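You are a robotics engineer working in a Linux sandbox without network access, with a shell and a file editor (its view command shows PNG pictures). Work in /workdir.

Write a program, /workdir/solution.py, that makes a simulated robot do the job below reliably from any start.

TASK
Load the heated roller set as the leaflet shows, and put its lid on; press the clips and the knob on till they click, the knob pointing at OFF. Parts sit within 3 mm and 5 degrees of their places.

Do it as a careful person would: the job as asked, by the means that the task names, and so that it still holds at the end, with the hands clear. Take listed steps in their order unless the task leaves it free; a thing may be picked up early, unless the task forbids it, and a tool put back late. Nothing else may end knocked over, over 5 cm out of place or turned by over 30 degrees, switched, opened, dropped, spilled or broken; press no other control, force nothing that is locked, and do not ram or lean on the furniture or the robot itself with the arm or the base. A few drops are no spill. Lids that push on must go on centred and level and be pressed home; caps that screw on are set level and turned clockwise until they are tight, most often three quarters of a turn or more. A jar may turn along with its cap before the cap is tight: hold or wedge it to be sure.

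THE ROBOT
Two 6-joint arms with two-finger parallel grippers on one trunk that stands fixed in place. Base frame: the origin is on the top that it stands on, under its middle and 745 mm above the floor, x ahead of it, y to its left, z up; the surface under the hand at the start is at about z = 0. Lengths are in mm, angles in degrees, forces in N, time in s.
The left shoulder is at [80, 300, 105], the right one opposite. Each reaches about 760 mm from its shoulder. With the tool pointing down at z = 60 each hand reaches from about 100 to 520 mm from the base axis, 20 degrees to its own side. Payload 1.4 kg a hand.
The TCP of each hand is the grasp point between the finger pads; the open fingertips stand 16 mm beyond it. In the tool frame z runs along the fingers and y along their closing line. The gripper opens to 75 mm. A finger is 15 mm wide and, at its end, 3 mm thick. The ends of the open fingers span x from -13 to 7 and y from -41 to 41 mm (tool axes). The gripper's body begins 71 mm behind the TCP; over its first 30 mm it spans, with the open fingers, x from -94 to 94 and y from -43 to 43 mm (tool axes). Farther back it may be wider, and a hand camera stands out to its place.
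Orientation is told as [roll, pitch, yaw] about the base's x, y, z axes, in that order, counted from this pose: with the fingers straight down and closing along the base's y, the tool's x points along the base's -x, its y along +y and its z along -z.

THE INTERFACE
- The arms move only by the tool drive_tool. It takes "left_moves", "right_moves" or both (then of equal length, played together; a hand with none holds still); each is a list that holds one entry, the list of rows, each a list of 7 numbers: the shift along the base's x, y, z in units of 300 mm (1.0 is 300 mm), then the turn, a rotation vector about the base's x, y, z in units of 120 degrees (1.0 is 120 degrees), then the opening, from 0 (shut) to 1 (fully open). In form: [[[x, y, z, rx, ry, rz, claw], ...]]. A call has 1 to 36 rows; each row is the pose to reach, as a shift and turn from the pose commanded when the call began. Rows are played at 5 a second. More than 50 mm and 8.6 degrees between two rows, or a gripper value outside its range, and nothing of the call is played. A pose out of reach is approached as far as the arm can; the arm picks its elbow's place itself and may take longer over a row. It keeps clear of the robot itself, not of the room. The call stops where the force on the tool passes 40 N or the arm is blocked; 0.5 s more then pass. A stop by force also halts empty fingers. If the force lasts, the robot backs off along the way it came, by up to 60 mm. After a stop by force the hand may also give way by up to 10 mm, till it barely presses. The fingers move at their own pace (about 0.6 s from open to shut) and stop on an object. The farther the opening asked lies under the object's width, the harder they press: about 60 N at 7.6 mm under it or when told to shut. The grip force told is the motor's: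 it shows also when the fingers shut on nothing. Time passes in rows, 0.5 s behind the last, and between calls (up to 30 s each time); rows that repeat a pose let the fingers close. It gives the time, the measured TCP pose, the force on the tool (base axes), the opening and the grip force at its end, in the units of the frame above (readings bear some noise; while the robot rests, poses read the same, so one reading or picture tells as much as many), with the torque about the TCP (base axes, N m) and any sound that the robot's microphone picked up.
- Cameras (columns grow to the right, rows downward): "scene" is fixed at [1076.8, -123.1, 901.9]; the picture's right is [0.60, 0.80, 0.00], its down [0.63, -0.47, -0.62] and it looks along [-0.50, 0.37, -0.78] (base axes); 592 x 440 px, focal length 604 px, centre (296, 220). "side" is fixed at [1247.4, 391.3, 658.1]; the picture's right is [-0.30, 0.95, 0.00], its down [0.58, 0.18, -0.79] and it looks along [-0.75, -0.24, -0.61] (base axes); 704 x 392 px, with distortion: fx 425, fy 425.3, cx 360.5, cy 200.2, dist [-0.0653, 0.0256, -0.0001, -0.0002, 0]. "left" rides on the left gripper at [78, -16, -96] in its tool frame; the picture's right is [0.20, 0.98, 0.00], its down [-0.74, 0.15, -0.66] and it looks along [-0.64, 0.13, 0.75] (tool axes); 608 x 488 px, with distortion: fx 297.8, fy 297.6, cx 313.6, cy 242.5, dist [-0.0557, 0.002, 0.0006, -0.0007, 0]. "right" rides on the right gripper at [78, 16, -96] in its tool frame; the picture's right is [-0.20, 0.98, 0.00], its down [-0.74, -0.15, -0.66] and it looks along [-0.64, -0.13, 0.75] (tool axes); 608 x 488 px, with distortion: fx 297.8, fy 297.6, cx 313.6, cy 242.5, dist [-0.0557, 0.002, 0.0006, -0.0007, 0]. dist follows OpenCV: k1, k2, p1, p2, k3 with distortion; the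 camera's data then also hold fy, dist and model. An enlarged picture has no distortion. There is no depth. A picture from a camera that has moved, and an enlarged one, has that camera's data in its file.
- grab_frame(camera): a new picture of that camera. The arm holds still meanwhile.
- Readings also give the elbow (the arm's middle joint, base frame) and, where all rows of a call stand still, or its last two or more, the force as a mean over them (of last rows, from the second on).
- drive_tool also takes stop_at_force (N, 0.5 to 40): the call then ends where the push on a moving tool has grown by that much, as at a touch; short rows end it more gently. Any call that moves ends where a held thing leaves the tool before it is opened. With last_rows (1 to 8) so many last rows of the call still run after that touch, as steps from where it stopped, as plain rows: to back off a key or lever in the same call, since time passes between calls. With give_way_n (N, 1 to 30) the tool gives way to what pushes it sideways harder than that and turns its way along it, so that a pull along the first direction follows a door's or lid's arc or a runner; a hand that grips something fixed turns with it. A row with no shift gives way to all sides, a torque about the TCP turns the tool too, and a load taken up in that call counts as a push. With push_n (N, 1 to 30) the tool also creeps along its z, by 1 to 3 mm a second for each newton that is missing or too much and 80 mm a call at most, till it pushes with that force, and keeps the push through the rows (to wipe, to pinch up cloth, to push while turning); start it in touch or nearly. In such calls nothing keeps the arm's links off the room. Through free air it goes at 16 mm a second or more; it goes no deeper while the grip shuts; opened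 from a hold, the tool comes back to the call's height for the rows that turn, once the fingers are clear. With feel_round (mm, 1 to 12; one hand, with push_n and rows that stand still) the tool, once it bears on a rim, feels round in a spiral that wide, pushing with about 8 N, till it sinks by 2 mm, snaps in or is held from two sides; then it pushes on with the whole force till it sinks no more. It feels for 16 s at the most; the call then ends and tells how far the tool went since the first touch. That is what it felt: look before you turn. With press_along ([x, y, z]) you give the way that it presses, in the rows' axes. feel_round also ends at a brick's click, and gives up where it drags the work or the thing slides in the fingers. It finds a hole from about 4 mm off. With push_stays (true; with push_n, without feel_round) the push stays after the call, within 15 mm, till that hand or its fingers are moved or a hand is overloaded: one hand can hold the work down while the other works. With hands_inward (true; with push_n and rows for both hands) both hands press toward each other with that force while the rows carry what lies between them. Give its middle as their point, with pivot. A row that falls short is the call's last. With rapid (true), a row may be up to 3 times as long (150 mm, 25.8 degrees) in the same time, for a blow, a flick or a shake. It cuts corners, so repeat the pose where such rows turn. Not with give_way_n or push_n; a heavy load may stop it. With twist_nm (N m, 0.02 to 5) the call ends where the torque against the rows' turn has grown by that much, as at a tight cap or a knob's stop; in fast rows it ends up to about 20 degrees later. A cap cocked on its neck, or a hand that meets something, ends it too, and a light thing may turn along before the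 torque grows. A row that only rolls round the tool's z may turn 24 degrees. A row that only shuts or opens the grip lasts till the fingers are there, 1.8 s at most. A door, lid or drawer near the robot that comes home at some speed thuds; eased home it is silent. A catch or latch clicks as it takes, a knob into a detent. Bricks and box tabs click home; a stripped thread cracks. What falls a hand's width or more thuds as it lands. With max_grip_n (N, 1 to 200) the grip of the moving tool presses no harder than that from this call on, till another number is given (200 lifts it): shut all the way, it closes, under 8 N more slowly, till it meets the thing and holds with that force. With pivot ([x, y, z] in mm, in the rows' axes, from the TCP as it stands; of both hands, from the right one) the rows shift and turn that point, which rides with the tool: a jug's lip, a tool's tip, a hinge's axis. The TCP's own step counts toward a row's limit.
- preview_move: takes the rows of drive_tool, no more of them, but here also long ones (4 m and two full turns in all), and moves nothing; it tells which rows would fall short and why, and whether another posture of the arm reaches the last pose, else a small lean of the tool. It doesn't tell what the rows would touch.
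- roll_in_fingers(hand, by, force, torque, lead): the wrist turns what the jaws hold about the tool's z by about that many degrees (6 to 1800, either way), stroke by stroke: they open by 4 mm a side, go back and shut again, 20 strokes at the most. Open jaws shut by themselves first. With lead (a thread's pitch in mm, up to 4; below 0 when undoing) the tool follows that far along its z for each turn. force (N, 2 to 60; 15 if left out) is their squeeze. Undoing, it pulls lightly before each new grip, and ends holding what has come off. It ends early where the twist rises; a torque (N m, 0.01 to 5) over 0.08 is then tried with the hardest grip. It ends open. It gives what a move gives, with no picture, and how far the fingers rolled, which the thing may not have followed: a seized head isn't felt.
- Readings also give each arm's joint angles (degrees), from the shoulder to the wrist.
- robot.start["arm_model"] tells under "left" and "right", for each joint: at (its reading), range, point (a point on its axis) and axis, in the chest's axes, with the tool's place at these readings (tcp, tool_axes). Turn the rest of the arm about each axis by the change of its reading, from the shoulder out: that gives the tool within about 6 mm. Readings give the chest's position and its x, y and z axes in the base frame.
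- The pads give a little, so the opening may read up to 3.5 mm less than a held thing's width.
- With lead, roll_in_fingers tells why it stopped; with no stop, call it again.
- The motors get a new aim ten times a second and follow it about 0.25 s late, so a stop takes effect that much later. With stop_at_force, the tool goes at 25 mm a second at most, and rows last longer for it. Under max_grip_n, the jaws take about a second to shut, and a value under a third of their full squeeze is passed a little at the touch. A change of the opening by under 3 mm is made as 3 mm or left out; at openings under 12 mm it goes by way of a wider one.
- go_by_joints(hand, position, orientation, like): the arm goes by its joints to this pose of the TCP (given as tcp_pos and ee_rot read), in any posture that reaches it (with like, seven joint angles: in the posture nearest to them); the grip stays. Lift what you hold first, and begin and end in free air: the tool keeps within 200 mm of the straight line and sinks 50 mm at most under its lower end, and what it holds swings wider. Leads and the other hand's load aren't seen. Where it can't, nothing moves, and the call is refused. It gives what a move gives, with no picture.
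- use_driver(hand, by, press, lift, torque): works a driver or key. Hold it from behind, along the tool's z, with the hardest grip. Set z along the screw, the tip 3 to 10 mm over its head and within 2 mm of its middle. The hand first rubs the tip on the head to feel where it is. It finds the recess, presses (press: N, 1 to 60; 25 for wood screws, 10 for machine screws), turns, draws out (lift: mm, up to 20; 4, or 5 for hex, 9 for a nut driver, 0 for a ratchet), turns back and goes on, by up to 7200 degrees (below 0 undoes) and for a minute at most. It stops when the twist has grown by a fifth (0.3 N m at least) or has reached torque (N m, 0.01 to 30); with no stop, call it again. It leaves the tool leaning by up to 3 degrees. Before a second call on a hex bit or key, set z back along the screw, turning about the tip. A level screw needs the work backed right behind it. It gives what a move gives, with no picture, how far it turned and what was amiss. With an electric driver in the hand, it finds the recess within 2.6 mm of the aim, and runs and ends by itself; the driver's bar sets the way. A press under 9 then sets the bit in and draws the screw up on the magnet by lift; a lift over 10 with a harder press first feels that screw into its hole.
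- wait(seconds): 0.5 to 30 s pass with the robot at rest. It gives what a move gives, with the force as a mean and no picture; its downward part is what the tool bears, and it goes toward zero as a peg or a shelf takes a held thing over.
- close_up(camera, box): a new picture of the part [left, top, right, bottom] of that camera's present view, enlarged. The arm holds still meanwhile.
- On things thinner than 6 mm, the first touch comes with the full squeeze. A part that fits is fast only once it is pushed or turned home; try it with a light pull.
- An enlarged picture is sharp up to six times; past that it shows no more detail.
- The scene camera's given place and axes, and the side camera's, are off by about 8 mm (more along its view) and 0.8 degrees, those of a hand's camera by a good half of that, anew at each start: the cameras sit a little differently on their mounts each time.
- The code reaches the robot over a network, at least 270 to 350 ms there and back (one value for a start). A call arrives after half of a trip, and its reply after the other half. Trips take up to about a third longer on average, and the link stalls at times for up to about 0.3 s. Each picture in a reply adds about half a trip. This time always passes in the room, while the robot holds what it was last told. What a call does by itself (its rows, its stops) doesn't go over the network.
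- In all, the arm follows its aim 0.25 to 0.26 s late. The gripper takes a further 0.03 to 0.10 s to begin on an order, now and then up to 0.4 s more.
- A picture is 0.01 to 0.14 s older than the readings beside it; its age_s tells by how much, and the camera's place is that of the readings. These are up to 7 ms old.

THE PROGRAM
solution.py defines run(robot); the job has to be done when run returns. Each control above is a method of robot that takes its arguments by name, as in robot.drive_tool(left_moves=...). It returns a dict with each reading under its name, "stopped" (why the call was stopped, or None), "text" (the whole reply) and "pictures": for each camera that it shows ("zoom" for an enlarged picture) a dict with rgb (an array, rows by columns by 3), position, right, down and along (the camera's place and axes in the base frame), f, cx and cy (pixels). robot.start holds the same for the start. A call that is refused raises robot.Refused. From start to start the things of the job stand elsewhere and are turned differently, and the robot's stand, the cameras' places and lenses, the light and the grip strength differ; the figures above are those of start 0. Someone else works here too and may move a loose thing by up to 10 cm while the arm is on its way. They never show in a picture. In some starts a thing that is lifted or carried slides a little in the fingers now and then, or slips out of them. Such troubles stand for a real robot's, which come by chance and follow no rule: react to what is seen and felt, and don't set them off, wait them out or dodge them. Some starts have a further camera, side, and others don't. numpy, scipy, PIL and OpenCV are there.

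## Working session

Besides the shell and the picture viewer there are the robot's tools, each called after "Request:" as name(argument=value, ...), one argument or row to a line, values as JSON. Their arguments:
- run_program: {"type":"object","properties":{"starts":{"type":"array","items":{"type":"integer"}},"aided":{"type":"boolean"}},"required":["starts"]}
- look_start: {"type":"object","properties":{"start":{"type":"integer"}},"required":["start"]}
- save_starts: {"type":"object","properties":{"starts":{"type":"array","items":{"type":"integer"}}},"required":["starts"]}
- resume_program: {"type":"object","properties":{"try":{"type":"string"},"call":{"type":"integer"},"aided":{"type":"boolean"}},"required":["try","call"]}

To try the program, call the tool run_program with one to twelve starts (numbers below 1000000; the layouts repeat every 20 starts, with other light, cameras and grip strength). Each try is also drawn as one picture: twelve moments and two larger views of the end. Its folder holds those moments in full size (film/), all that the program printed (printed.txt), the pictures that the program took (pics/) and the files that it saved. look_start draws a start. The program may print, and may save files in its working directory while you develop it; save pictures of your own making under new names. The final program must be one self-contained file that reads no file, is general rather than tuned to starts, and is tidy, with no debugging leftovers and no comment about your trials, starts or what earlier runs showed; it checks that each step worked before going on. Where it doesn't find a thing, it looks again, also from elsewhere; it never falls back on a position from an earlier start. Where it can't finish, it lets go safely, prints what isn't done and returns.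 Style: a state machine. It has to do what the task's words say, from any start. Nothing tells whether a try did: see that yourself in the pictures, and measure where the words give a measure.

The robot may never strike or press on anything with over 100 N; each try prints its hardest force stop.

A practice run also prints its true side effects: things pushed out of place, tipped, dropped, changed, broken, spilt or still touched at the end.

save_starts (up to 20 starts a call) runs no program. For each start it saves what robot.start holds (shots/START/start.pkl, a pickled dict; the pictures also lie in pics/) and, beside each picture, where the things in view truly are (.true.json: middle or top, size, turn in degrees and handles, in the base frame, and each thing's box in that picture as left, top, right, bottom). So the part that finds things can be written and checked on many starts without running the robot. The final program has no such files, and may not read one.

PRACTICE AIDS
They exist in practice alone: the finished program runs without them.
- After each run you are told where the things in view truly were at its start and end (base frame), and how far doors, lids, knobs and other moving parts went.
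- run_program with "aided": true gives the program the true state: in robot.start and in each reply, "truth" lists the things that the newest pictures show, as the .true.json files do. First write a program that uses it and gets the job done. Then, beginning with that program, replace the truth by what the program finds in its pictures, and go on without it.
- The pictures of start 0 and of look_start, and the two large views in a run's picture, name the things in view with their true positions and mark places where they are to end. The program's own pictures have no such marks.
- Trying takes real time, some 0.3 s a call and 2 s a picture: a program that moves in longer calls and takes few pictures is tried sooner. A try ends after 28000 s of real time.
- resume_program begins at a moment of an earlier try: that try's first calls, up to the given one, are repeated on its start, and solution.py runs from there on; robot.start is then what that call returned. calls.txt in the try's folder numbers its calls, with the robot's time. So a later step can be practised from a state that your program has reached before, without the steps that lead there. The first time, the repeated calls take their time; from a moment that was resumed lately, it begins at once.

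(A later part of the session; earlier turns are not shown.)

```bash
cd /workdir && cat src/p4_things.py src/p5_calibration.py
```

```text
MAT = 9.0


class Pose:
    """A place and axes, or a batch of them."""

    def __init__(self, place=0 * Z, axes=np.eye(3)):
        self.place, self.axes = np.array(place, float), np.array(axes, float)

    def local(self, points):
        return (points - self.place) @ self.axes

    def world(self, points):
        return self.place + (self.axes @ np.asarray(points, float)[..., None])[..., 0]

    def __matmul__(self, other):
        return Pose(self.world(other.place), self.axes @ other.axes)

    def __add__(self, shift):
        return Pose(self.place + shift, self.axes)

    def inverse(self):
        return Pose(-self.place @ self.axes, self.axes.T)

    def move_to(self, pose):
        self.place, self.axes = pose.place.copy(), pose.axes.copy()


class Thing(Pose):
    """A rigid thing: its pose, its solids and the edges by which it is seen."""

    def __init__(self, solids):
        super().__init__()
        self.solids = np.array(solids)
        self.carrier = self.hold = None

    def edges(self, eye):
        """The edges seen from an eye, all in the thing's own axes."""
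        raise NotImplementedError

    def attach(self, carrier):
        """From now on the thing moves with the carrier, or with nothing."""
        self.carrier, self.hold = carrier, carrier and carrier.inverse() @ self

    def world_edges(self, view):
        edges = self.edges(self.local(view.place))
        edges[:, :9] = (edges[:, :9].reshape(-1, 3, 3) @ self.axes.T).reshape(-1, 9)
        edges[:, :3] += self.place
        return edges

    def seen_edges(self, view, things):
        edges = self.world_edges(view)
        return edges[self.in_sight(edges[:, :3], view, things)]

    def in_sight(self, points, view, things):
        seen = view.shows(points) if len(points) else np.zeros(0, bool)
        for other in things:
            if other is not self and seen.any():
                seen[seen] = ~shaded(other.local(points[seen]), other.local(view.place),
                                     other.solids, 0.8)
        return seen

    def distances(self, points):
        return distances(self.local(points), self.solids)

    @cached_property
    def bounds(self):
        """The lowest and the highest corner of a box round the solids."""
        middles, halves = self.solids[:, :3], self.solids[:, 3:6]
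        return np.array([(middles - halves).min(0), (middles + halves).max(0)])

    @cached_property
    def skin(self):
        """Points spread over the solids' surfaces."""
        points = []
        for solid in self.solids:
            counts = np.clip(solid[3:6] // 6 + 2, 3, 9).astype(int)
            grid = np.array(list(product(*(np.linspace(-1, 1, count) for count in counts))))
            grid = grid[abs(grid).max(1) == 1]
            if solid[6]:
                grid[:, :2] /= np.maximum(norm(grid[:, :2]), 1)[:, None]
            points.append(solid[:3] + grid * solid[3:6])
        return np.vstack(points)


class Heater(Thing):
    """Its origin is on the table under its middle; x runs from the rail to the far posts."""

    DECK, POST_TOP = 51.2, 96.0
    POSTS = np.array([[[-40 + 52 * i, 52 * (size - 1), 51.2] for i in range(4)]
                      for size in range(3)])
    POST_RADII, RING_RADII = (8, 6.5, 5), (19.9, 17, 13.9)
    SLOTS = np.array([[-118, y, 51.2] for y in (-72, -38, -4, 30)])
    SPINDLE, LID_SEAT = np.array([-118, 72, 51.4]), np.array([38, 0, 51.2])

    def __init__(self):
        super().__init__(
            [box((-155, 155), (-95, 95), (MAT, 51)), cylinder(*self.SPINDLE[:2], 3, (51, 64)),
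             box((-120.5, -115.5), (-89, 47), (51, 69))]
            + [box((-126, -110), (y - 3.5, y + 3.5), (51, 72)) for y in range(-89, 48, 34)]
            + [box((x - 1, x + 1), (-86, 86), (51, 57.5)) for x in (-73, 149)]
            + [box((-74, 150), (y - 1, y + 1), (51, 57.5)) for y in (-85.3, 85.3)]
            + [cylinder(x, y, self.POST_RADII[size], (51, self.POST_TOP - 1))
               for size in range(3) for x, y, _ in self.POSTS[size]])

    def edges(self, eye):
        edges = [circle(self.SPINDLE, 8.3, 16, DARK)]
        for size, row in enumerate(self.POSTS):
            radius = self.POST_RADII[size]
            for post in row:
                edges += [circle(post, self.RING_RADII[size], 24, size),
                          flanks(post + 8 * Z, radius, 33, 4, ANY, eye)]
        edges = np.vstack(edges)
        near = norm(eye - edges[:, :3]) < min(450, 5 * (eye[2] - self.DECK))
        return edges[near & ~shaded(edges[:, :3], eye, self.solids, -0.5)]


class Part(Thing):
    """A loose thing that goes on the heater; its origin is the middle of its foot.

    SYMMETRY: the turn that leaves it alike. TWIST: how far it may turn in the fingers.
    GRASP, LEANS, SPINS: where the TCP takes it, and from which ways.
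    HOVER, ENTRY: the heights over its seat at which it is clear, and meets what guides it.
    DEPTHS: the heights over its seat between which it may be let go.
    RELEASE: how far the fingers then open. LEVER: the mm that a degree of turn counts for.
    """

    colour, weight = DARK, 0.0
    SYMMETRY, TWIST, LEVER, CLICKS = 360, 0.8, 0.35, False
    CELL, TURN_STEP = 4, 30
    RESTING = np.array([5, 5, 1, 0.4, 0.4, 10])

    @property
    def middle(self):
        return self.world(self.bounds.mean(0))

    def grasps(self):
        """Tool poses in the part's axes, by lean and spin, with those two angles."""
        leans, spins = np.meshgrid(self.LEANS, self.SPINS, indexing="ij")
        return Pose(turn(2, spins) @ self.GRASP, hand_axes(spins, leans)), leans, spins

    def stands_out(self, edges, view, things):
        """Which edges are in sight and not seen against a part of the same colour."""
        seen = self.in_sight(edges[:, :3], view, things)
        beyond = edges[:, :3] + 2 * (edges[:, :3] - view.place)
        for other in things:
            if other is not self and isinstance(other, Part) and other.colour == self.colour:
                seen &= ~shaded(other.local(edges[:, :3]), other.local(beyond), other.solids, 1.5)
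        return seen

    def fit(self, view, things, spread=RESTING, frame=np.eye(3), reach=5.0):
        """Moves the part to where its edges show, if they do.

        The spread tells how far it may be off along and about the frame's axes.
        Gives the share of the edges in sight that fit, and how well it is in sight.
        """
        before, middle = self + 0, self.middle
        basis = np.kron(np.eye(2), frame) * spread
        scale = view.focal / max(norm(middle - view.place), 40)
        state, fitting, in_sight = np.zeros(6), 0, 0
        for limit in np.maximum(reach * scale * np.array([1, 0.5, 0.25, 0]), 2.5):
            edges = self.world_edges(view)
            seen = self.stands_out(edges, view, things)
            fitting, in_sight = 0, seen.sum() / min(len(edges), 60)
            if seen.sum() < 12:
                break
            normals, found, strong = view.measure(edges[seen], limit)
            if strong.sum() < 8:
                break
            own_points = self.local(edges[seen][strong, :3])
            for _ in range(3):
                points = self.world(own_points)
                miss, gradient = view.misses(points, normals[strong], found[strong])
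                rows = twist_rows(points - middle, gradient) @ basis
                weighted = rows.T * edge_weights(miss, gradient, limit)
                state = np.linalg.solve(np.eye(6) + weighted @ rows,
                                        weighted @ (rows @ state - miss))
                shift, swing = np.split(basis @ state, 2)
                self.place = middle + shift + spin(swing) @ (before.place - middle)
                self.axes = spin(swing) @ before.axes
            fitting = (abs(miss) < 0.7 + 0.4 * norm(gradient)).sum() / seen.sum()
        if fitting < 0.55 or state @ state > 25:
            self.move_to(before)
            return min(fitting, 0.5), in_sight
        return fitting, in_sight

    def hunt(self, view, middle, half, cell, step):
        """Sets the part on its best-showing pose in a square of places; gives its score."""
        span = np.arange(-half, half + 0.01, cell)
        shifts = np.array(list(product(span, span, [0])))
        best = (-1, None)
        for heading in np.arange(0, self.SYMMETRY, step):
            self.move_to(Pose(middle, turn(2, heading)))
            scores = view.votes(self.world_edges(view), shifts, 0.8 * cell)
            if scores.max() > best[0]:
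                best = (scores.max(), self + shifts[scores.argmax()])
        self.move_to(best[1])
        return best[0]

    def refine(self, view, middle):
        """Hunts more finely, close to a place."""
        cell = 0.375 * self.CELL
        return self.hunt(view, middle, 3 * cell, cell, min(self.TURN_STEP, 30) / 2.5)


class Roller(Part):
    SYMMETRY, HEIGHT = 10, 62.0
    GRASP, LEANS, SPINS = np.array([0, 0, 52]), range(20, 73, 4), range(0, 360, 10)
    HOVER, ENTRY, DEPTHS, RELEASE = 54, 45, (4, 30), 10

    def __init__(self, size):
        self.colour, self.radius = size, 16.5 - 3 * size
        self.width = 2 * self.radius
        self.name = ("large", "medium", "small")[size] + " roller"
        super().__init__([cylinder(0, 0, self.radius, (0, self.HEIGHT))])

    def edges(self, eye):
        top = self.HEIGHT * Z
        edges = [rim(top, self.radius, 24, self.colour, eye, 1),
                 rim(0 * Z, self.radius, 24, self.colour, eye, -1),
                 flanks(9 * Z, self.radius - 1.2, 42, 9, self.colour, eye)]
        if eye[2] - self.HEIGHT > 0.35 * norm(eye[:2]):
            edges.append(circle(top, 3.1, 8, BRIGHT))
        return np.vstack(edges)


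class Clip(Part):
    """Its jaws face each other along x; the slot between them runs along y."""

    name, width = "clip", 24.0
    SYMMETRY, CLICKS = 180, True
    GRASP, LEANS, SPINS = np.array([-4, 0, 33]), range(16, 61, 4), (0, 180)
    HOVER, ENTRY, DEPTHS, RELEASE = 30, 21, (6, 12), 3
    PRESS = Pose([-3, 0, 40], hand_axes(0, 13))
    JAW = [(3.2, 17.5), (3.2, 4), (5, 0), (10.4, 0), (10.4, 9), (8.5, 17), (8.25, 36), (6, 36),
           (2, 22.4)]
    PROFILE = np.vstack([JAW, np.flip(JAW, 0) * [-1, 1]])
    SECTION = cv2.fillPoly(np.zeros((400, 400), np.uint8), [np.int32(4 * PROFILE + [200, 128])], 1)

    def __init__(self):
        super().__init__([box((-10, 10), (-12, 12), (0, 14)),
                          box((-8.4, 8.4), (-12, 12), (14, 36))])

    def edges(self, eye):
        """The edges beside which the eye sees past the clip."""
        edges = prism(self.PROFILE, 12, 2.2, DARK, eye)
        across = np.cross(edges[:, :3] - eye, edges[:, 3:6])
        across *= (np.sign((across * edges[:, 6:9]).sum(1)) / (norm(across) + 1e-9))[:, None]
        sights = edges[:, :3] + 1.5 * across - eye
        shares = 1 + np.arange(-40, 41, 1.5) / norm(sights)[:, None]
        x, y, z = np.moveaxis(eye + shares[..., None] * sights[:, None], -1, 0)
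        inside = self.SECTION[tuple(np.int32(np.clip([4 * z + 128, 4 * x + 200], 0, 399)))]
        return edges[~(inside * (abs(y) < 12)).any(1)]


class Knob(Part):
    """Its pointer lies along x."""

    name, width = "knob", 26.5
    HEIGHT, RADIUS, TWIST, CLICKS, TURN_STEP = 16.8, 13.25, 4, True, 360
    GRASP, LEANS, SPINS = np.array([-2, 0, 20]), (12, 16), range(0, 360, 10)
    HOVER, ENTRY, DEPTHS, RELEASE = 22, 12.6, (2, 2), 8
    PRESS = Pose([-2, 0, 20], hand_axes(0, 13))

    def __init__(self):
        super().__init__([cylinder(0, 0, self.RADIUS, (0, self.HEIGHT))])

    def edges(self, eye):
        top = self.HEIGHT * Z
        return np.vstack(
            [rim(top, self.RADIUS - 0.3, 28, DARK, eye, 1),
             rim(0 * Z, self.RADIUS, 28, DARK, eye, -1),
             flanks(Z, self.RADIUS, self.HEIGHT - 2, 4, DARK, eye),
             segment(top + [1.3, -1, 0], top + [1.3, 1, 0], -X, 2, BRIGHT)]
            + [segment(top + [2, 1.3 * side, 0], top + [12, 1.3 * side, 0], side * Y, 8, BRIGHT)
               for side in (-1, 1)])


class Lid(Part):
    """A clear box, long along x, with a handle of a stem and a head on its top."""

    name, width, colour, weight = "lid", 28.0, TINT, 1.5
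    SYMMETRY, TWIST, LEVER, CELL, TURN_STEP = 180, 1.5, 1.6, 8, 6
    GRASP, LEANS, SPINS = np.array([0, 0, 94]), range(24, 53, 4), range(0, 360, 10)
    HOVER, ENTRY, DEPTHS, RELEASE = 78, 7.5, (-1, -1), 16
    TOP, HEAD = 72.0, 96.0

    def __init__(self):
        super().__init__([box((-107, 107), (-81, 81), (0, self.TOP)),
                          cylinder(0, 0, 11, (self.TOP, 90)), cylinder(0, 0, 14, (90, self.HEAD))])

    def edges(self, eye):
        profile = [(107, 0), (107, self.TOP), (-107, self.TOP), (-107, 0)]
        return np.vstack([prism(profile, 81, 9, TINT, eye),
                          flanks((self.TOP + 1) * Z, 11, 11, 5, TINT, eye),
                          rim((self.HEAD - 1) * Z, 13.6, 32, TINT, eye, 1)])


class Calibration:
    """A Kalman filter for how the true hand, its camera and the heater lie to the readings.

    Each joint is off by a constant, bends under its load and has play. The camera sits
    askew on its mount, the stand sags, and a small rest of error drifts as the arm travels.
    """

    OFFSET, FLEX, PLAY, MOUNT, DRIFT = (slice(k, k + 6) for k in range(0, 30, 6))
    STAND, HEATER = slice(30, 33), slice(33, 36)
    PLAY_TORQUE = np.repeat([0.5, 0.2], 3)
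    DRIFT_SIZE = np.repeat([0.45, 0.07], 3)

    def __init__(self, kin, start, heater):
        self.kin, self.heater = kin, heater
        model, picture = start["arm_model"]["left"], start["pictures"]["left"]
        tool_axes = np.array(model["tool_axes"])
        self.mount_place = tool_axes @ (picture["position"] - np.array(start["left_tcp_pos"]))
        self.mount_axes = tool_axes @ self.camera_axes(picture)
        self.x = np.r_[np.zeros(6), 0.03, 0.04, 0.025, 0.23, 0.3, 0.15,
                       0.24, 0.03, 0, 0.15, 0.16, 0.15, np.zeros(12), 0.1, -0.6, -3, 0, 0, 0]
        self.cov = np.diag(np.r_[0.1, 0.5, 0.6, 2.2, 2.2, 2.2, 0.03, 0.02, 0.02, 0.06, 0.12, 0.05,
                                 np.full(6, 0.06), 4, 4, 4, 0.4, 0.4, 0.4, self.DRIFT_SIZE,
                                 0.3, 0.4, 3, 50, 50, 5] ** 2)
        self.last_q = None

    @staticmethod
    def camera_axes(picture):
        return np.array([picture["right"], picture["down"], picture["along"]], float).T

    def reported_tool(self, picture):
        """The tool pose that the robot read when it took a picture."""
        axes = self.camera_axes(picture) @ self.mount_axes.T
        return np.array(picture["position"]) - axes @ self.mount_place, axes

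    def joint_error(self, load):
        return (self.x[self.OFFSET] + self.x[self.FLEX] * load
                + self.x[self.PLAY] * np.tanh(load / self.PLAY_TORQUE))

    def stand(self):
        """The turn and shift from the arm's own frame to the world."""
        lean_x, lean_y, height = self.x[self.STAND]
        axes = spin([lean_x, lean_y, 0])
        return axes, self.kin.base - axes @ self.kin.base + height * Z

    def tool(self, q, load=None):
        """The true tool pose at joint readings; without a load the arm is taken as at ease."""
        load = self.kin.weight(q) if load is None else load
        place, axes = self.kin.pose(q + self.joint_error(load))
        lean, shift = self.stand()
        drift = self.x[self.DRIFT]
        return Pose(place @ lean.T + shift + drift[:3], spin(drift[3:]) @ lean @ axes)

    def solve(self, pose):
        """The joint readings for true tool poses, and by how much each is out of reach."""
        lean, shift = self.stand()
        drift = self.x[self.DRIFT]
        true, short = self.kin.solve((pose.place - shift - drift[:3]) @ lean,
                                     (spin(drift[3:]) @ lean).T @ pose.axes, margin=7)
        q = true - self.joint_error(self.kin.weight(true))
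        kept = np.clip(q, *(self.kin.limits + [2, -2]).T)
        return kept, short + abs(q - kept).max(-1)

    def camera(self, tool):
        mount = self.x[self.MOUNT]
        return tool @ Pose(self.mount_place + mount[:3], spin(mount[3:]) @ self.mount_axes)

    def place_view(self, view):
        view.tool = self.tool(view.q, view.load)
        camera = self.camera(view.tool)
        view.place, view.axes = camera.place, camera.axes
        x, y, heading = self.x[self.HEATER]
        self.heater.place, self.heater.axes = np.array([x, y, 0]), turn(2, heading)

    def travel(self, q):
        """Lets the drift fade and renew itself with the way gone since the last picture."""
        if self.last_q is not None:
            keep = np.ones(len(self.x))
            keep[self.DRIFT] = np.exp(-0.1 - norm(q - self.last_q) / 15)
            self.x, self.cov = self.x * keep, self.cov * np.outer(keep, keep)
            self.cov[self.DRIFT, self.DRIFT] += np.diag((1 - keep[self.DRIFT] ** 2)
                                                        * self.DRIFT_SIZE ** 2)
        self.doubt_heater(0.1)
        self.last_q = q

    def doubt_heater(self, mm):
        self.cov[self.HEATER, self.HEATER] += np.diag([1, 1, 0.1]) * mm ** 2

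    def motion(self, view):
        """How the state moves the camera against the heater: its shift, then its turn."""
        def about(axis, point):
            return np.r_[np.radians(np.cross(axis, view.place - point)), axis]

        joints = self.kin.jacobian(view.q + self.joint_error(view.load), view.place)
        rest = [*np.eye(6)[:3], *(about(axis, view.tool.place) for axis in (X, Y, Z)),
                about(X, self.kin.base), about(Y, self.kin.base), np.eye(6)[2],
                *-np.eye(6)[:2], -about(Z, self.heater.place)]
        return np.hstack([joints, joints * view.load, joints * np.tanh(view.load / self.PLAY_TORQUE),
                          np.kron(np.eye(2), view.tool.axes), np.transpose(rest)])

    def update(self, view, things, start=None, widest=12):
        """Fits the state to the heater's edges; tells whether they fit."""
        before, doubt = self.x.copy(), np.linalg.inv(self.cov)
        self.x = before.copy() if start is None else start.copy()
        self.place_view(view)
        cov, fitting = self.cov, 0
        for limit in (widest, 6, 3, 2):
            edges = self.heater.seen_edges(view, things)
            edges = edges[(edges[:, 9] != ANY) | (limit < 4)]
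            if len(edges) < 20:
                break
            normals, found, strong = view.measure(edges, limit)
            if strong.sum() < 15:
                break
            own_points = self.heater.local(edges[strong, :3])
            for _ in range(3):
                points = self.heater.world(own_points)
                miss, gradient = view.misses(points, normals[strong], found[strong])
                rows = -twist_rows(points - view.place, gradient) @ self.motion(view)
                weighted = rows.T * edge_weights(miss, gradient, limit)
                cov = np.linalg.inv(doubt + weighted @ rows)
                self.x = before + cov @ weighted @ (rows @ (self.x - before) - miss)
                self.place_view(view)
            fitting = (abs(miss) < 1 + 0.2 * norm(gradient)).sum() / len(edges) * (limit == 2)
        change = self.x - before
        view.report = (len(edges), round(fitting, 2), round(change @ doubt @ change, 1))
        if fitting < 0.5 or change @ doubt @ change > 40:
            self.x = before
            self.place_view(view)
            return False
        self.cov = cov
        return True


def twist_rows(levers, gradient):
    """How edge distances change as their points shift, and turn about the levers' origin."""
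    return np.c_[gradient, np.radians(np.cross(levers, gradient))]


def edge_weights(miss, gradient, reach):
    """Robust weights of edge distances; many samples of one edge count as fewer."""
    noise = np.hypot(max(0.4, reach / 5), 0.15 * norm(gradient))
    return 1 / (noise ** 2 + miss ** 2) / max(1, len(miss) / 80)


def find_heater(view):
    """The heater's rough pose (x, y, heading) from its coloured rings, and how well it fits."""
    cell, half = 4.0, 90
    span = np.arange(-half, half + 1) * cell
    middle = view.place + 200 * view.axes[:, 2] * [1, 1, 0]
    grid = np.dstack([*np.meshgrid(middle[0] + span, middle[1] + span, indexing="ij"),
                      np.full((len(span),) * 2, Heater.DECK)])
    seen = view.sample(view.colours * view.free[..., None], view.pixels(grid))
    rings = cv2.blur(seen, (7, 7)) - cv2.blur(seen, (15, 15))
    margin, best = 45, (0, None)
    rings = np.pad(rings, [(margin, margin), (margin, margin), (0, 0)])
    middle_post = Heater.POSTS.mean((0, 1))
    for scale in (0.88, 1, 1.14):
        for heading in range(-180, 180, 5):
            offsets = (Heater.POSTS - middle_post) @ turn(2, heading).T * scale / cell
            score = sum(rings[i:i + len(span), j:j + len(span), size] for size in range(3)
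                        for i, j, _ in margin + np.round(offsets[size]).astype(int)) / 12
            if score.max() > best[0]:
                spot = grid.reshape(-1, 3)[score.argmax()] - turn(2, heading) @ middle_post
                best = (score.max(), np.r_[spot[:2], heading])
    return best


def align_rings(calibration, view, things):
    """A state near the present one at which the rings' colours fall on the rings."""
    heater, marks, sizes, signs = calibration.heater, [], [], []
    for size, row in enumerate(Heater.POSTS):
        for post in row:
            for step, sign in ((-4, 1), (4, -0.7)):
                marks.append(circle(post, Heater.RING_RADII[size] + step, 10, size)[:, :3])
                sizes += [size] * 10
                signs += [sign] * 10
    marks = np.vstack(marks)
    seen = ~shaded(marks, heater.local(view.place), heater.solids, -0.5)
    marks = heater.world(marks)
    seen &= heater.in_sight(marks, view, things)
    if seen.sum() < 30:
        return None
    levers, sizes, signs = marks[seen] - view.place, np.array(sizes)[seen], np.array(signs)[seen]
    motion = calibration.motion(view)
    spread = motion @ calibration.cov @ motion.T
    root = np.linalg.cholesky(spread)
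    colours = cv2.GaussianBlur(view.colours * view.free[..., None], (0, 0), 2)
    random, mean, cov = np.random.default_rng(0), np.zeros(6), np.eye(6)
    for count in (900, 500, 300, 200, 200, 200, 200, 200):
        draws = random.multivariate_normal(mean, cov, count)
        twists = (draws @ root.T)[:, None]
        moved = view.place + levers - twists[..., :3] - np.cross(np.radians(twists[..., 3:]), levers)
        values = view.sample(colours, view.pixels(moved))[:, np.arange(len(sizes)), sizes]
        kept = draws[np.argsort(0.5 * (draws ** 2).sum(1) - values @ signs)[:20]]
        mean, cov = kept.mean(0), 1.3 * np.cov(kept.T) + 0.001 * np.eye(6)
    return calibration.x + calibration.cov @ motion.T @ np.linalg.solve(spread, root @ mean)
```

```bash
cd /workdir && cat src/p6_pilot.py exp/log.py st.py ed.py; wc sim.py
```

```text
class Hand(Pose):
    """The gripper's shape in tool axes, and its true pose."""

    # Sections through a finger: z, least x, greatest x, thickness.
    FINGER = np.array([[16, -5, 5, 3], [11, -9, 6, 4], [6, -13, 6.5, 5.2], [-4, -22, 8, 7.7],
                       [-15, -31, 9.5, 10.5], [-28, -41, 11, 14], [-42, -52, 13, 17.5],
                       [-62, -90, 16, 23]])
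    TIP = 16.0
    LENS, CAMERA = np.array([-0.64, 0.13, 0.75]), np.array([86, -17.5, -105])

    def finger(self, opening, side):
        return np.array([[[x, side * (opening / 2 + y), z] for y in (0, thickness)
                          for x in np.linspace(least, most, 4)]
                         for z, least, most, thickness in self.FINGER])

    def outlines(self, opening):
        """Convex bodies that hide the scene from the hand's camera."""
        fingers = [self.finger(opening, side) for side in (-1, 1)]
        body = np.array(list(product((-90, 18), (-62, 62), (-60, -90))))
        pieces = [finger[span] for finger in fingers for span in (slice(0, 4), slice(3, 8))]
        return [self.world(piece.reshape(-1, 3)) for piece in pieces + [body]]

    def spheres(self, opening):
        """Middles, radii, and how much a millimetre of room counts at each."""
        fingers = np.concatenate([self.finger(opening, side) for side in (-1, 1)], 1)
        body = product(np.linspace(-90, 12, 5), np.linspace(-40, 40, 5), (-70, -100))
        cube = np.array(list(product((-11, 0, 11), repeat=3))) @ turn(1, -40).T
        stalk = np.linspace([-5, 0, -125], self.CAMERA, 7)
        groups = [(fingers[:5].reshape(-1, 3), 0, 4), (fingers[5:].reshape(-1, 3), 0, 1),
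                  (list(body), 4, 1), (self.CAMERA + cube, 4, 1), (stalk, 7, 1),
                  ([[-44, 0, -125]], 32, 1), ([[-44, 0, -166]], 44, 1)]
        return np.array([[*middle, radius, worth] for middles, radius, worth in groups
                         for middle in middles])


class Pilot:
    """Moves the hand among the things in true poses, and looks at them."""

    ROOM_WANTED = 15.0
    JOINT_SETS = np.array(list(product((0, 1), repeat=6)))

    def __init__(self, robot):
        self.robot, self.arm, self.hand, self.heater = robot, Arm(robot), Hand(), Heater()
        self.kin = self.arm.kin
        self.calibration = Calibration(self.kin, robot.start, self.heater)
        self.bench = Thing([box((-500, 1500), (-900, 900), (-100, MAT)),
                            cylinder(*self.kin.base[:2], 62, (0, 150)), cylinder(0, 0, 55, (0, 900))])
        self.leaflet = Thing([box((-185, 260), (-400, -120), (0, 110)),
                              box((-185, 260), (-400, -160), (110, 350))])
        self.leaflet.attach(self.heater)
        self.things = []
        self.sync()

    @property
    def held(self):
        return [thing for thing in self.things if thing.carrier is self.hand]

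    def sync(self):
        """Brings the hand and all that is carried up to date."""
        self.hand.move_to(self.calibration.tool(self.arm.q, self.arm.load()))
        for thing in self.things + [self.leaflet]:
            if thing.carrier:
                thing.move_to(thing.carrier @ thing.hold)

    def picture(self, point=None, half=0):
        """The whole view of the hand's camera, or so many mm round a point, enlarged."""
        lens = self.robot.start["pictures"]["left"]
        size = np.array(lens["rgb"].shape[1::-1])
        middle = span = size / 2
        if half:
            x, y, depth = self.calibration.camera(self.hand).local(point)
            span = span * np.clip(lens["f"] * half / depth / span[1], 0.2, 1)
            middle = np.array([lens["cx"], lens["cy"]]) + lens["f"] * np.array([x, y]) / depth
            middle = np.clip(middle, span, size - span)
        frame = np.r_[middle - span, middle + span].astype(int).tolist()
        picture = self.robot.close_up(camera="left", box=frame)["pictures"]["zoom"]
        self.arm.q = self.arm.sharpen(self.arm.q, *self.calibration.reported_tool(picture), 0.05)
        view = View(picture, self.arm.q, self.arm.load(), self.arm.width)
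        self.calibration.travel(view.q)
        self.place_view(view)
        return view

    def place_view(self, view):
        self.calibration.place_view(view)
        self.sync()
        view.mask(self.hand.outlines(view.width))

    def look(self):
        """Takes a picture and, where it shows the heater, corrects the calibration by it."""
        view, calibration = self.picture(), self.calibration
        view.heater_due = len(self.heater.seen_edges(view, self.things)) > 70
        view.heater_seen = calibration.update(view, self.things, widest=8)
        if view.heater_due and not view.heater_seen:
            cov = calibration.cov.copy()
            calibration.doubt_heater(4)
            start = align_rings(calibration, view, self.things)
            view.heater_seen = calibration.update(view, self.things, start)
            if not view.heater_seen:
                calibration.cov = cov
        self.place_view(view)
        return view

    def shape(self, q, opening, loaded):
        """The spheres of the hand, the forearm and, if loaded, what is held, at joint angles."""
        spheres = self.hand.spheres(opening)
        for thing in self.held if loaded else []:
            skin = thing.hold.world(thing.skin)
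            spheres = np.vstack([spheres, np.c_[skin, np.tile([0, 1.5], (len(skin), 1))]])
        tool = self.calibration.tool(q)
        middles = tool.place[:, None] + spheres[:, :3] @ np.swapaxes(tool.axes, 1, 2)
        joints = self.kin.chain(q)[0]
        forearm = np.linspace(joints[:, 3], joints[:, 2], 4, axis=1)
        return (np.concatenate([middles, forearm], 1), np.r_[spheres[:, 3], 44, 36, 36, 45],
                np.r_[spheres[:, 4], 1, 1, 1, 1])

    def room(self, q, opening=None, loaded=True):
        """How far the hand keeps from everything at each row of joint angles, 30 at the most."""
        middles, radii, worth = self.shape(q, self.arm.width if opening is None else opening, loaded)
        shoulder, elbow = np.moveaxis(self.kin.chain(q)[0][:, None, 1:3], 2, 0)
        along = ((middles - shoulder) * (elbow - shoulder)).sum(-1) / self.kin.links[0] ** 2
        gaps = norm(middles - shoulder - np.clip(along, 0, 1)[..., None] * (elbow - shoulder)) - 35
        gaps[:, -4:] = 80
        for thing in [self.bench, self.leaflet] + self.things:
            if thing.carrier is not self.hand:
                local = thing.local(middles)
                outside = np.maximum(thing.bounds[0] - local, local - thing.bounds[1]).max(-1)
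                near = outside < radii + 30 / worth
                gaps[near] = np.minimum(gaps[near], distances(local[near], thing.solids))
        return np.minimum(((gaps - radii) * worth).min(1), 30)

    def ease(self, q):
        """How comfortable postures are: nothing for a straight wrist and a bent elbow."""
        return -(0.05 * abs(q[..., 4] - 90) + 0.03 * abs(q[..., 5])
                 + 0.5 * np.maximum(0, 48 - q[..., 2]))

    def rate(self, poses, rise, opening, loaded=False):
        """Scores poses that the hand comes down to from a rise above; below 0 is no good."""
        (low, short), (high, high_short) = (self.calibration.solve(poses + up * Z)
                                            for up in (0, rise))
        fine = (np.maximum(short, high_short) < 0.1) & (np.minimum(low, high)[..., 2] > 34)
        scores = np.full(fine.shape, -100.0)
        if fine.any():
            room = np.minimum(*(self.room(q[fine], opening, loaded) for q in (low, high)))
            comfort = np.minimum(self.ease(low[fine]), self.ease(high[fine]))
            scores[fine] = np.where(room > 4, np.minimum(room, 22) + 30 + comfort, room - 5)
        return scores

    def drive(self, rows, push=0 * Z, learn=False):
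        stopped = self.arm.follow(rows, push, learn)
        self.sync()
        if stopped:
            raise Interrupted(f"the arm was stopped: {stopped}")

    def raised(self, q, level):
        """A path straight up from q, till the hand and what it holds are above a level."""
        middles, radii, _ = self.shape(q[None], self.arm.width, True)
        rise = max(0, level - (middles[0, :, 2] - radii).min())
        return self.calibration.solve(self.calibration.tool(q) + np.linspace(0, rise, 8)[:, None] * Z)[0]

    def rise(self, level, speed=14):
        self.drive(self.arm.paced(self.raised(self.arm.q, level), speed))

    def is_clear(self, path):
        """Whether a path has the room wanted, or gains it quickly from its ends."""
        room = self.room(path)
        gone = np.r_[0, np.cumsum(norm(np.diff(self.kin.pose(path)[0], axis=0)))]
        wanted = np.minimum(np.minimum(room[0] + 0.4 * gone, room[-1] + 0.4 * (gone[-1] - gone)),
                            self.ROOM_WANTED)
        return (room > wanted - 1).all()

    def travel(self, goal):
        """Goes to joint angles: up as far as needed, across, and down."""
        if not self.arm.aim_known:
            self.rise(135)
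            self.arm.anchor(self.arm.q)
        home = self.calibration.solve(Pose(self.kin.base + [310, -70, 250], hand_axes(-13, 35)))[0]
        for by_home, level in product((0, 1), (0, 65, 95, 135, 175)):
            up, down = self.raised(self.arm.q, level), self.raised(goal, level)[::-1]
            stops = [up[-1]] + [home] * by_home + [down[0]]
            across = np.vstack([np.linspace(a, b, int(abs(b - a).max() / 3) + 3)
                                for a, b in zip(stops, stops[1:])])
            upright = all(self.room(leg).min() > min(self.room(leg[[end]])[0], 5) - 2
                          for leg, end in ((up, 0), (down, -1)))
            if upright and self.is_clear(across):
                rows = [self.arm.paced(leg, speed, ease=True)
                        for leg, speed in ((up, 25), (across, 40), (down, 22))
                        if abs(leg[-1] - leg[0]).max() > 0.3]
                return self.drive(np.vstack(rows + [goal]), learn=not self.arm.payload)
        raise Interrupted("there is no clear way")

    def go(self, pose):
        self.travel(self.calibration.solve(pose)[0])

    def slide(self, pose, speed=12, push=0 * Z):
        """Goes straight to a pose."""
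        now, shares = self.calibration.tool(self.arm.q), np.linspace(0, 1, 8)[:, None]
        swings = Rotation.from_rotvec(shares * spin_of(pose.axes @ now.axes.T), degrees=True)
        line = Pose(now.place + shares * (pose.place - now.place), swings.as_matrix() @ now.axes)
        self.drive(self.arm.paced(self.calibration.solve(line)[0], speed, ease=True), push)

    def settle(self, pose, point=0 * Z, within=0.6, tries=5, lever=0.35):
        """Brings a point on the tool to its place for a pose, by as few joints as will do."""
        care = np.array([1, 1, 0.35, 0.35, 0.35, lever])

        def miss(now):
            return care * np.r_[pose.world(point) - now.world(point), spin_of(pose.axes @ now.axes.T)]

        for _ in range(tries):
            if norm(miss(self.hand)[[0, 1, 2, 5]]) < within:
                return
            now = self.calibration.tool(self.arm.q)
            true = self.arm.q + self.calibration.joint_error(self.kin.weight(self.arm.q))
            moves = (care[:, None] * self.kin.jacobian(true, now.world(point))) * self.JOINT_SETS[:, None]
            back = np.swapaxes(moves, 1, 2)
            steps = np.linalg.solve(back @ moves + 0.1 * np.eye(6), back @ miss(now)[:, None])
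            scatter = norm(norm(back) * self.arm.SCATTER)
            costs = (norm(miss(now) - (moves @ steps)[..., 0]) ** 2 + 0.3 * scatter ** 2
                     + 0.1 * norm(steps[..., 0]) ** 2)
            self.drive([self.arm.q + steps[costs[1:].argmin() + 1, :, 0]], learn=tries > 1)

    def drag(self, shift):
        """Draws what the fingers hold over the bench, pulling as hard as it takes."""
        start, way, force = self.hand + 0, shift / norm(shift), 7.0
        for _ in range(16):
            gone = (self.hand.place - start.place) @ way
            step = min(10, norm(shift) - gone)
            if step < 2.5 or force > 30:
                break
            self.slide(start + (gone + step) * way, speed=4, push=force * way)
            force += 0.3 * (gone + step - (self.hand.place - start.place) @ way)
        self.drive([self.arm.q])

    def grip(self, opening, force=200):
        self.arm.grip(opening, force)
        self.sync()

    def look_at(self, target, heading, lean, distance=230):
        """Looks at a point, as nearly from a heading, lean and distance as reach and room allow."""
        changes = np.array(list(product(range(-60, 61, 15), range(-24, 41, 8), (-40, 0, 40, 90))))
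        axes = hand_axes(heading + changes[:, 0], lean + changes[:, 1])
        sight = turn(1, 20) @ self.hand.LENS
        spots = self.calibration.mount_place + (distance + changes[:, 2:]) * sight
        q, short = self.calibration.solve(Pose(target - (axes @ spots[..., None])[..., 0], axes))
        order = [i for i in np.argsort(norm(changes / [20, 8, 45])) if short[i] < 0.1]
        for first in range(0, len(order), 30):
            batch = q[order[first:first + 30]]
            roomy = batch[self.room(batch) > 22]
            if len(roomy):
                self.travel(roomy[0])
                break
        return self.look()


import pickle, time, traceback, io, os, glob
np.set_printoptions(precision=1, suppress=True, linewidth=200, legacy='1.25')
RESUME = None
class Logged:
    def __init__(s, robot, first=0):
        s.r = robot; s.start = robot.start; s.Refused = robot.Refused; s.time = 0; s.states = {}
        s.log = [dict(call='none')] * first + [dict({k: v for k, v in robot.start.items() if k != 'pictures'}, call='start')]
    def __getattr__(s, name):
        def call(**k):
            r = getattr(s.r, name)(**k)
            d = {a: b for a, b in r.items() if a != 'pictures'}; d['call'] = name; d['args'] = k
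            s.log.append(d); s.time = r.get('time', s.time)
            if r.get('stopped'): print('STOPPED', len(s.log) - 1, r['stopped'])
            if r.get('heard'): print('SOUND', len(s.log) - 1, r['heard'])
            return r
        return call
    def save(s): pickle.dump(s.log, open('log.pkl', 'wb')); pickle.dump(s.states, open('states.pkl', 'wb'))
class Pick(pickle.Pickler):
    def persistent_id(s, o):
        if isinstance(o, Logged): return 'robot'
        if isinstance(o, type) and globals().get(o.__name__) is o and o.__module__ == Loader.__module__: return o.__name__
def freeze(o):
    b = io.BytesIO(); Pick(b).dump(o); return b.getvalue()
def thaw(b, robot):
    u = pickle.Unpickler(io.BytesIO(b)); u.persistent_load = lambda k: robot if k == 'robot' else globals()[k]; return u.load()
QUIET = ('grasp', 'release', 'insert', 'approach')
def traced(robot, cls):
    import inspect
    for name in [n for n, f in vars(cls).items() if n in STATES]:
        def wrapped(self, f=getattr(cls, name), name=name):
            k = len(robot.log) - 1; robot.states[k, name] = freeze(self)
            print('[%d %.0fs] %s' % (k, robot.time, name), flush=True); return f(self)
        wrapped.__name__ = name; setattr(cls, name, wrapped)
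STATES = 'find_heater calibrate search choose stretch move_heater approach grasp set_down carry align insert release verify recover press finish'.split()
_fit = Part.fit
def fit(self, view, *a, **k):
    b = self.place.copy(); r = _fit(self, view, *a, **k)
    if self.carrier or (r[0] < .6 and r[1] > .35 and self in a[0]): print('    fit', self.name, self.place, '%.2f %.2f' % r, 'moved', self.place - b)
    return r
Part.fit = fit
_look = Pilot.look
def look(self):
    v = _look(self); print('  look #%d' % (len(self.robot.log) - 1), 'due' * v.heater_due, 'seen' * v.heater_seen, *map(float, v.report), 'at', self.hand.place, 'lean %.0f' % np.degrees(np.arccos(-self.hand.axes[2, 2])), 'heading %.0f' % bearing(self.hand.axes[:, 2]))
    self.robot.log[-1].update(q=v.q, load=v.load, width=v.width, x=self.calibration.x.copy(), cov=self.calibration.cov.astype(np.float32), things=[(type(t).__name__, getattr(t, 'colour', 0), t.place.copy(), t.axes.copy(), type(t.carrier).__name__) for t in self.things])
    return v
Pilot.look = look
def truth(robot, word, low=-99):
    for d in robot.log[::-1]:
        if 'truth' in d: return [(t['centre'], t['yaw'], t['tilt']) for t in d['truth'] if word in t['name'] and t['centre'][2] > low]
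def script(loader, state): loader.run(getattr(loader, state))
def run(robot):
    try:
        if RESUME:
            name, call, state = RESUME; first = pickle.load(open('/workdir/shots/%s/start.pkl' % 15, 'rb'))
            robot = Logged(robot, call); robot.start = dict(first, **{k: v for k, v in robot.start.items() if k != 'pictures'})
            loader = thaw(pickle.load(open('/workdir/runs/%s/states.pkl' % name, 'rb'))[call, state], robot); traced(robot, Loader)
            script(loader, state)
        else:
            robot = Logged(robot); traced(robot, Loader); Loader(robot).run()
    except Exception: print(traceback.format_exc())
    finally: robot.save()
"""load a pickled Loader: st(path, state, k=-1)"""
from rv import *
exec(open('/workdir/exp/log.py').read().split("QUIET =")[0])
def states(d): return pickle.load(open(d+'/states.pkl','rb'))
def st(d,state,k=-1):
    S=states(d); key=[x for x in S if x[1]==state][k]; R=Logged(Fake(pickle.load(open('/workdir/shots/15/start.pkl','rb')))); return thaw(S[key],R)
def sub(f,a,b,n=1):
    f=f if '/' in f or '.' in f else __import__('glob').glob(f'/workdir/src/{f}_*.py')[0]
    s=open(f).read(); assert s.count(a)>=1,(f,a); assert n==0 or s.count(a)==1,('many',a); s=s.replace(a,b); open(f,'w').write(s)
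def between(f,a,b,new):
    f=f if '/' in f or '.' in f else __import__('glob').glob(f'/workdir/src/{f}_*.py')[0]
    s=open(f).read(); i=s.index(a); j=s.index(b,i+1) if b else len(s); open(f,'w').write(s[:i]+new+s[j:])
 111  456 8748 sim.py
```

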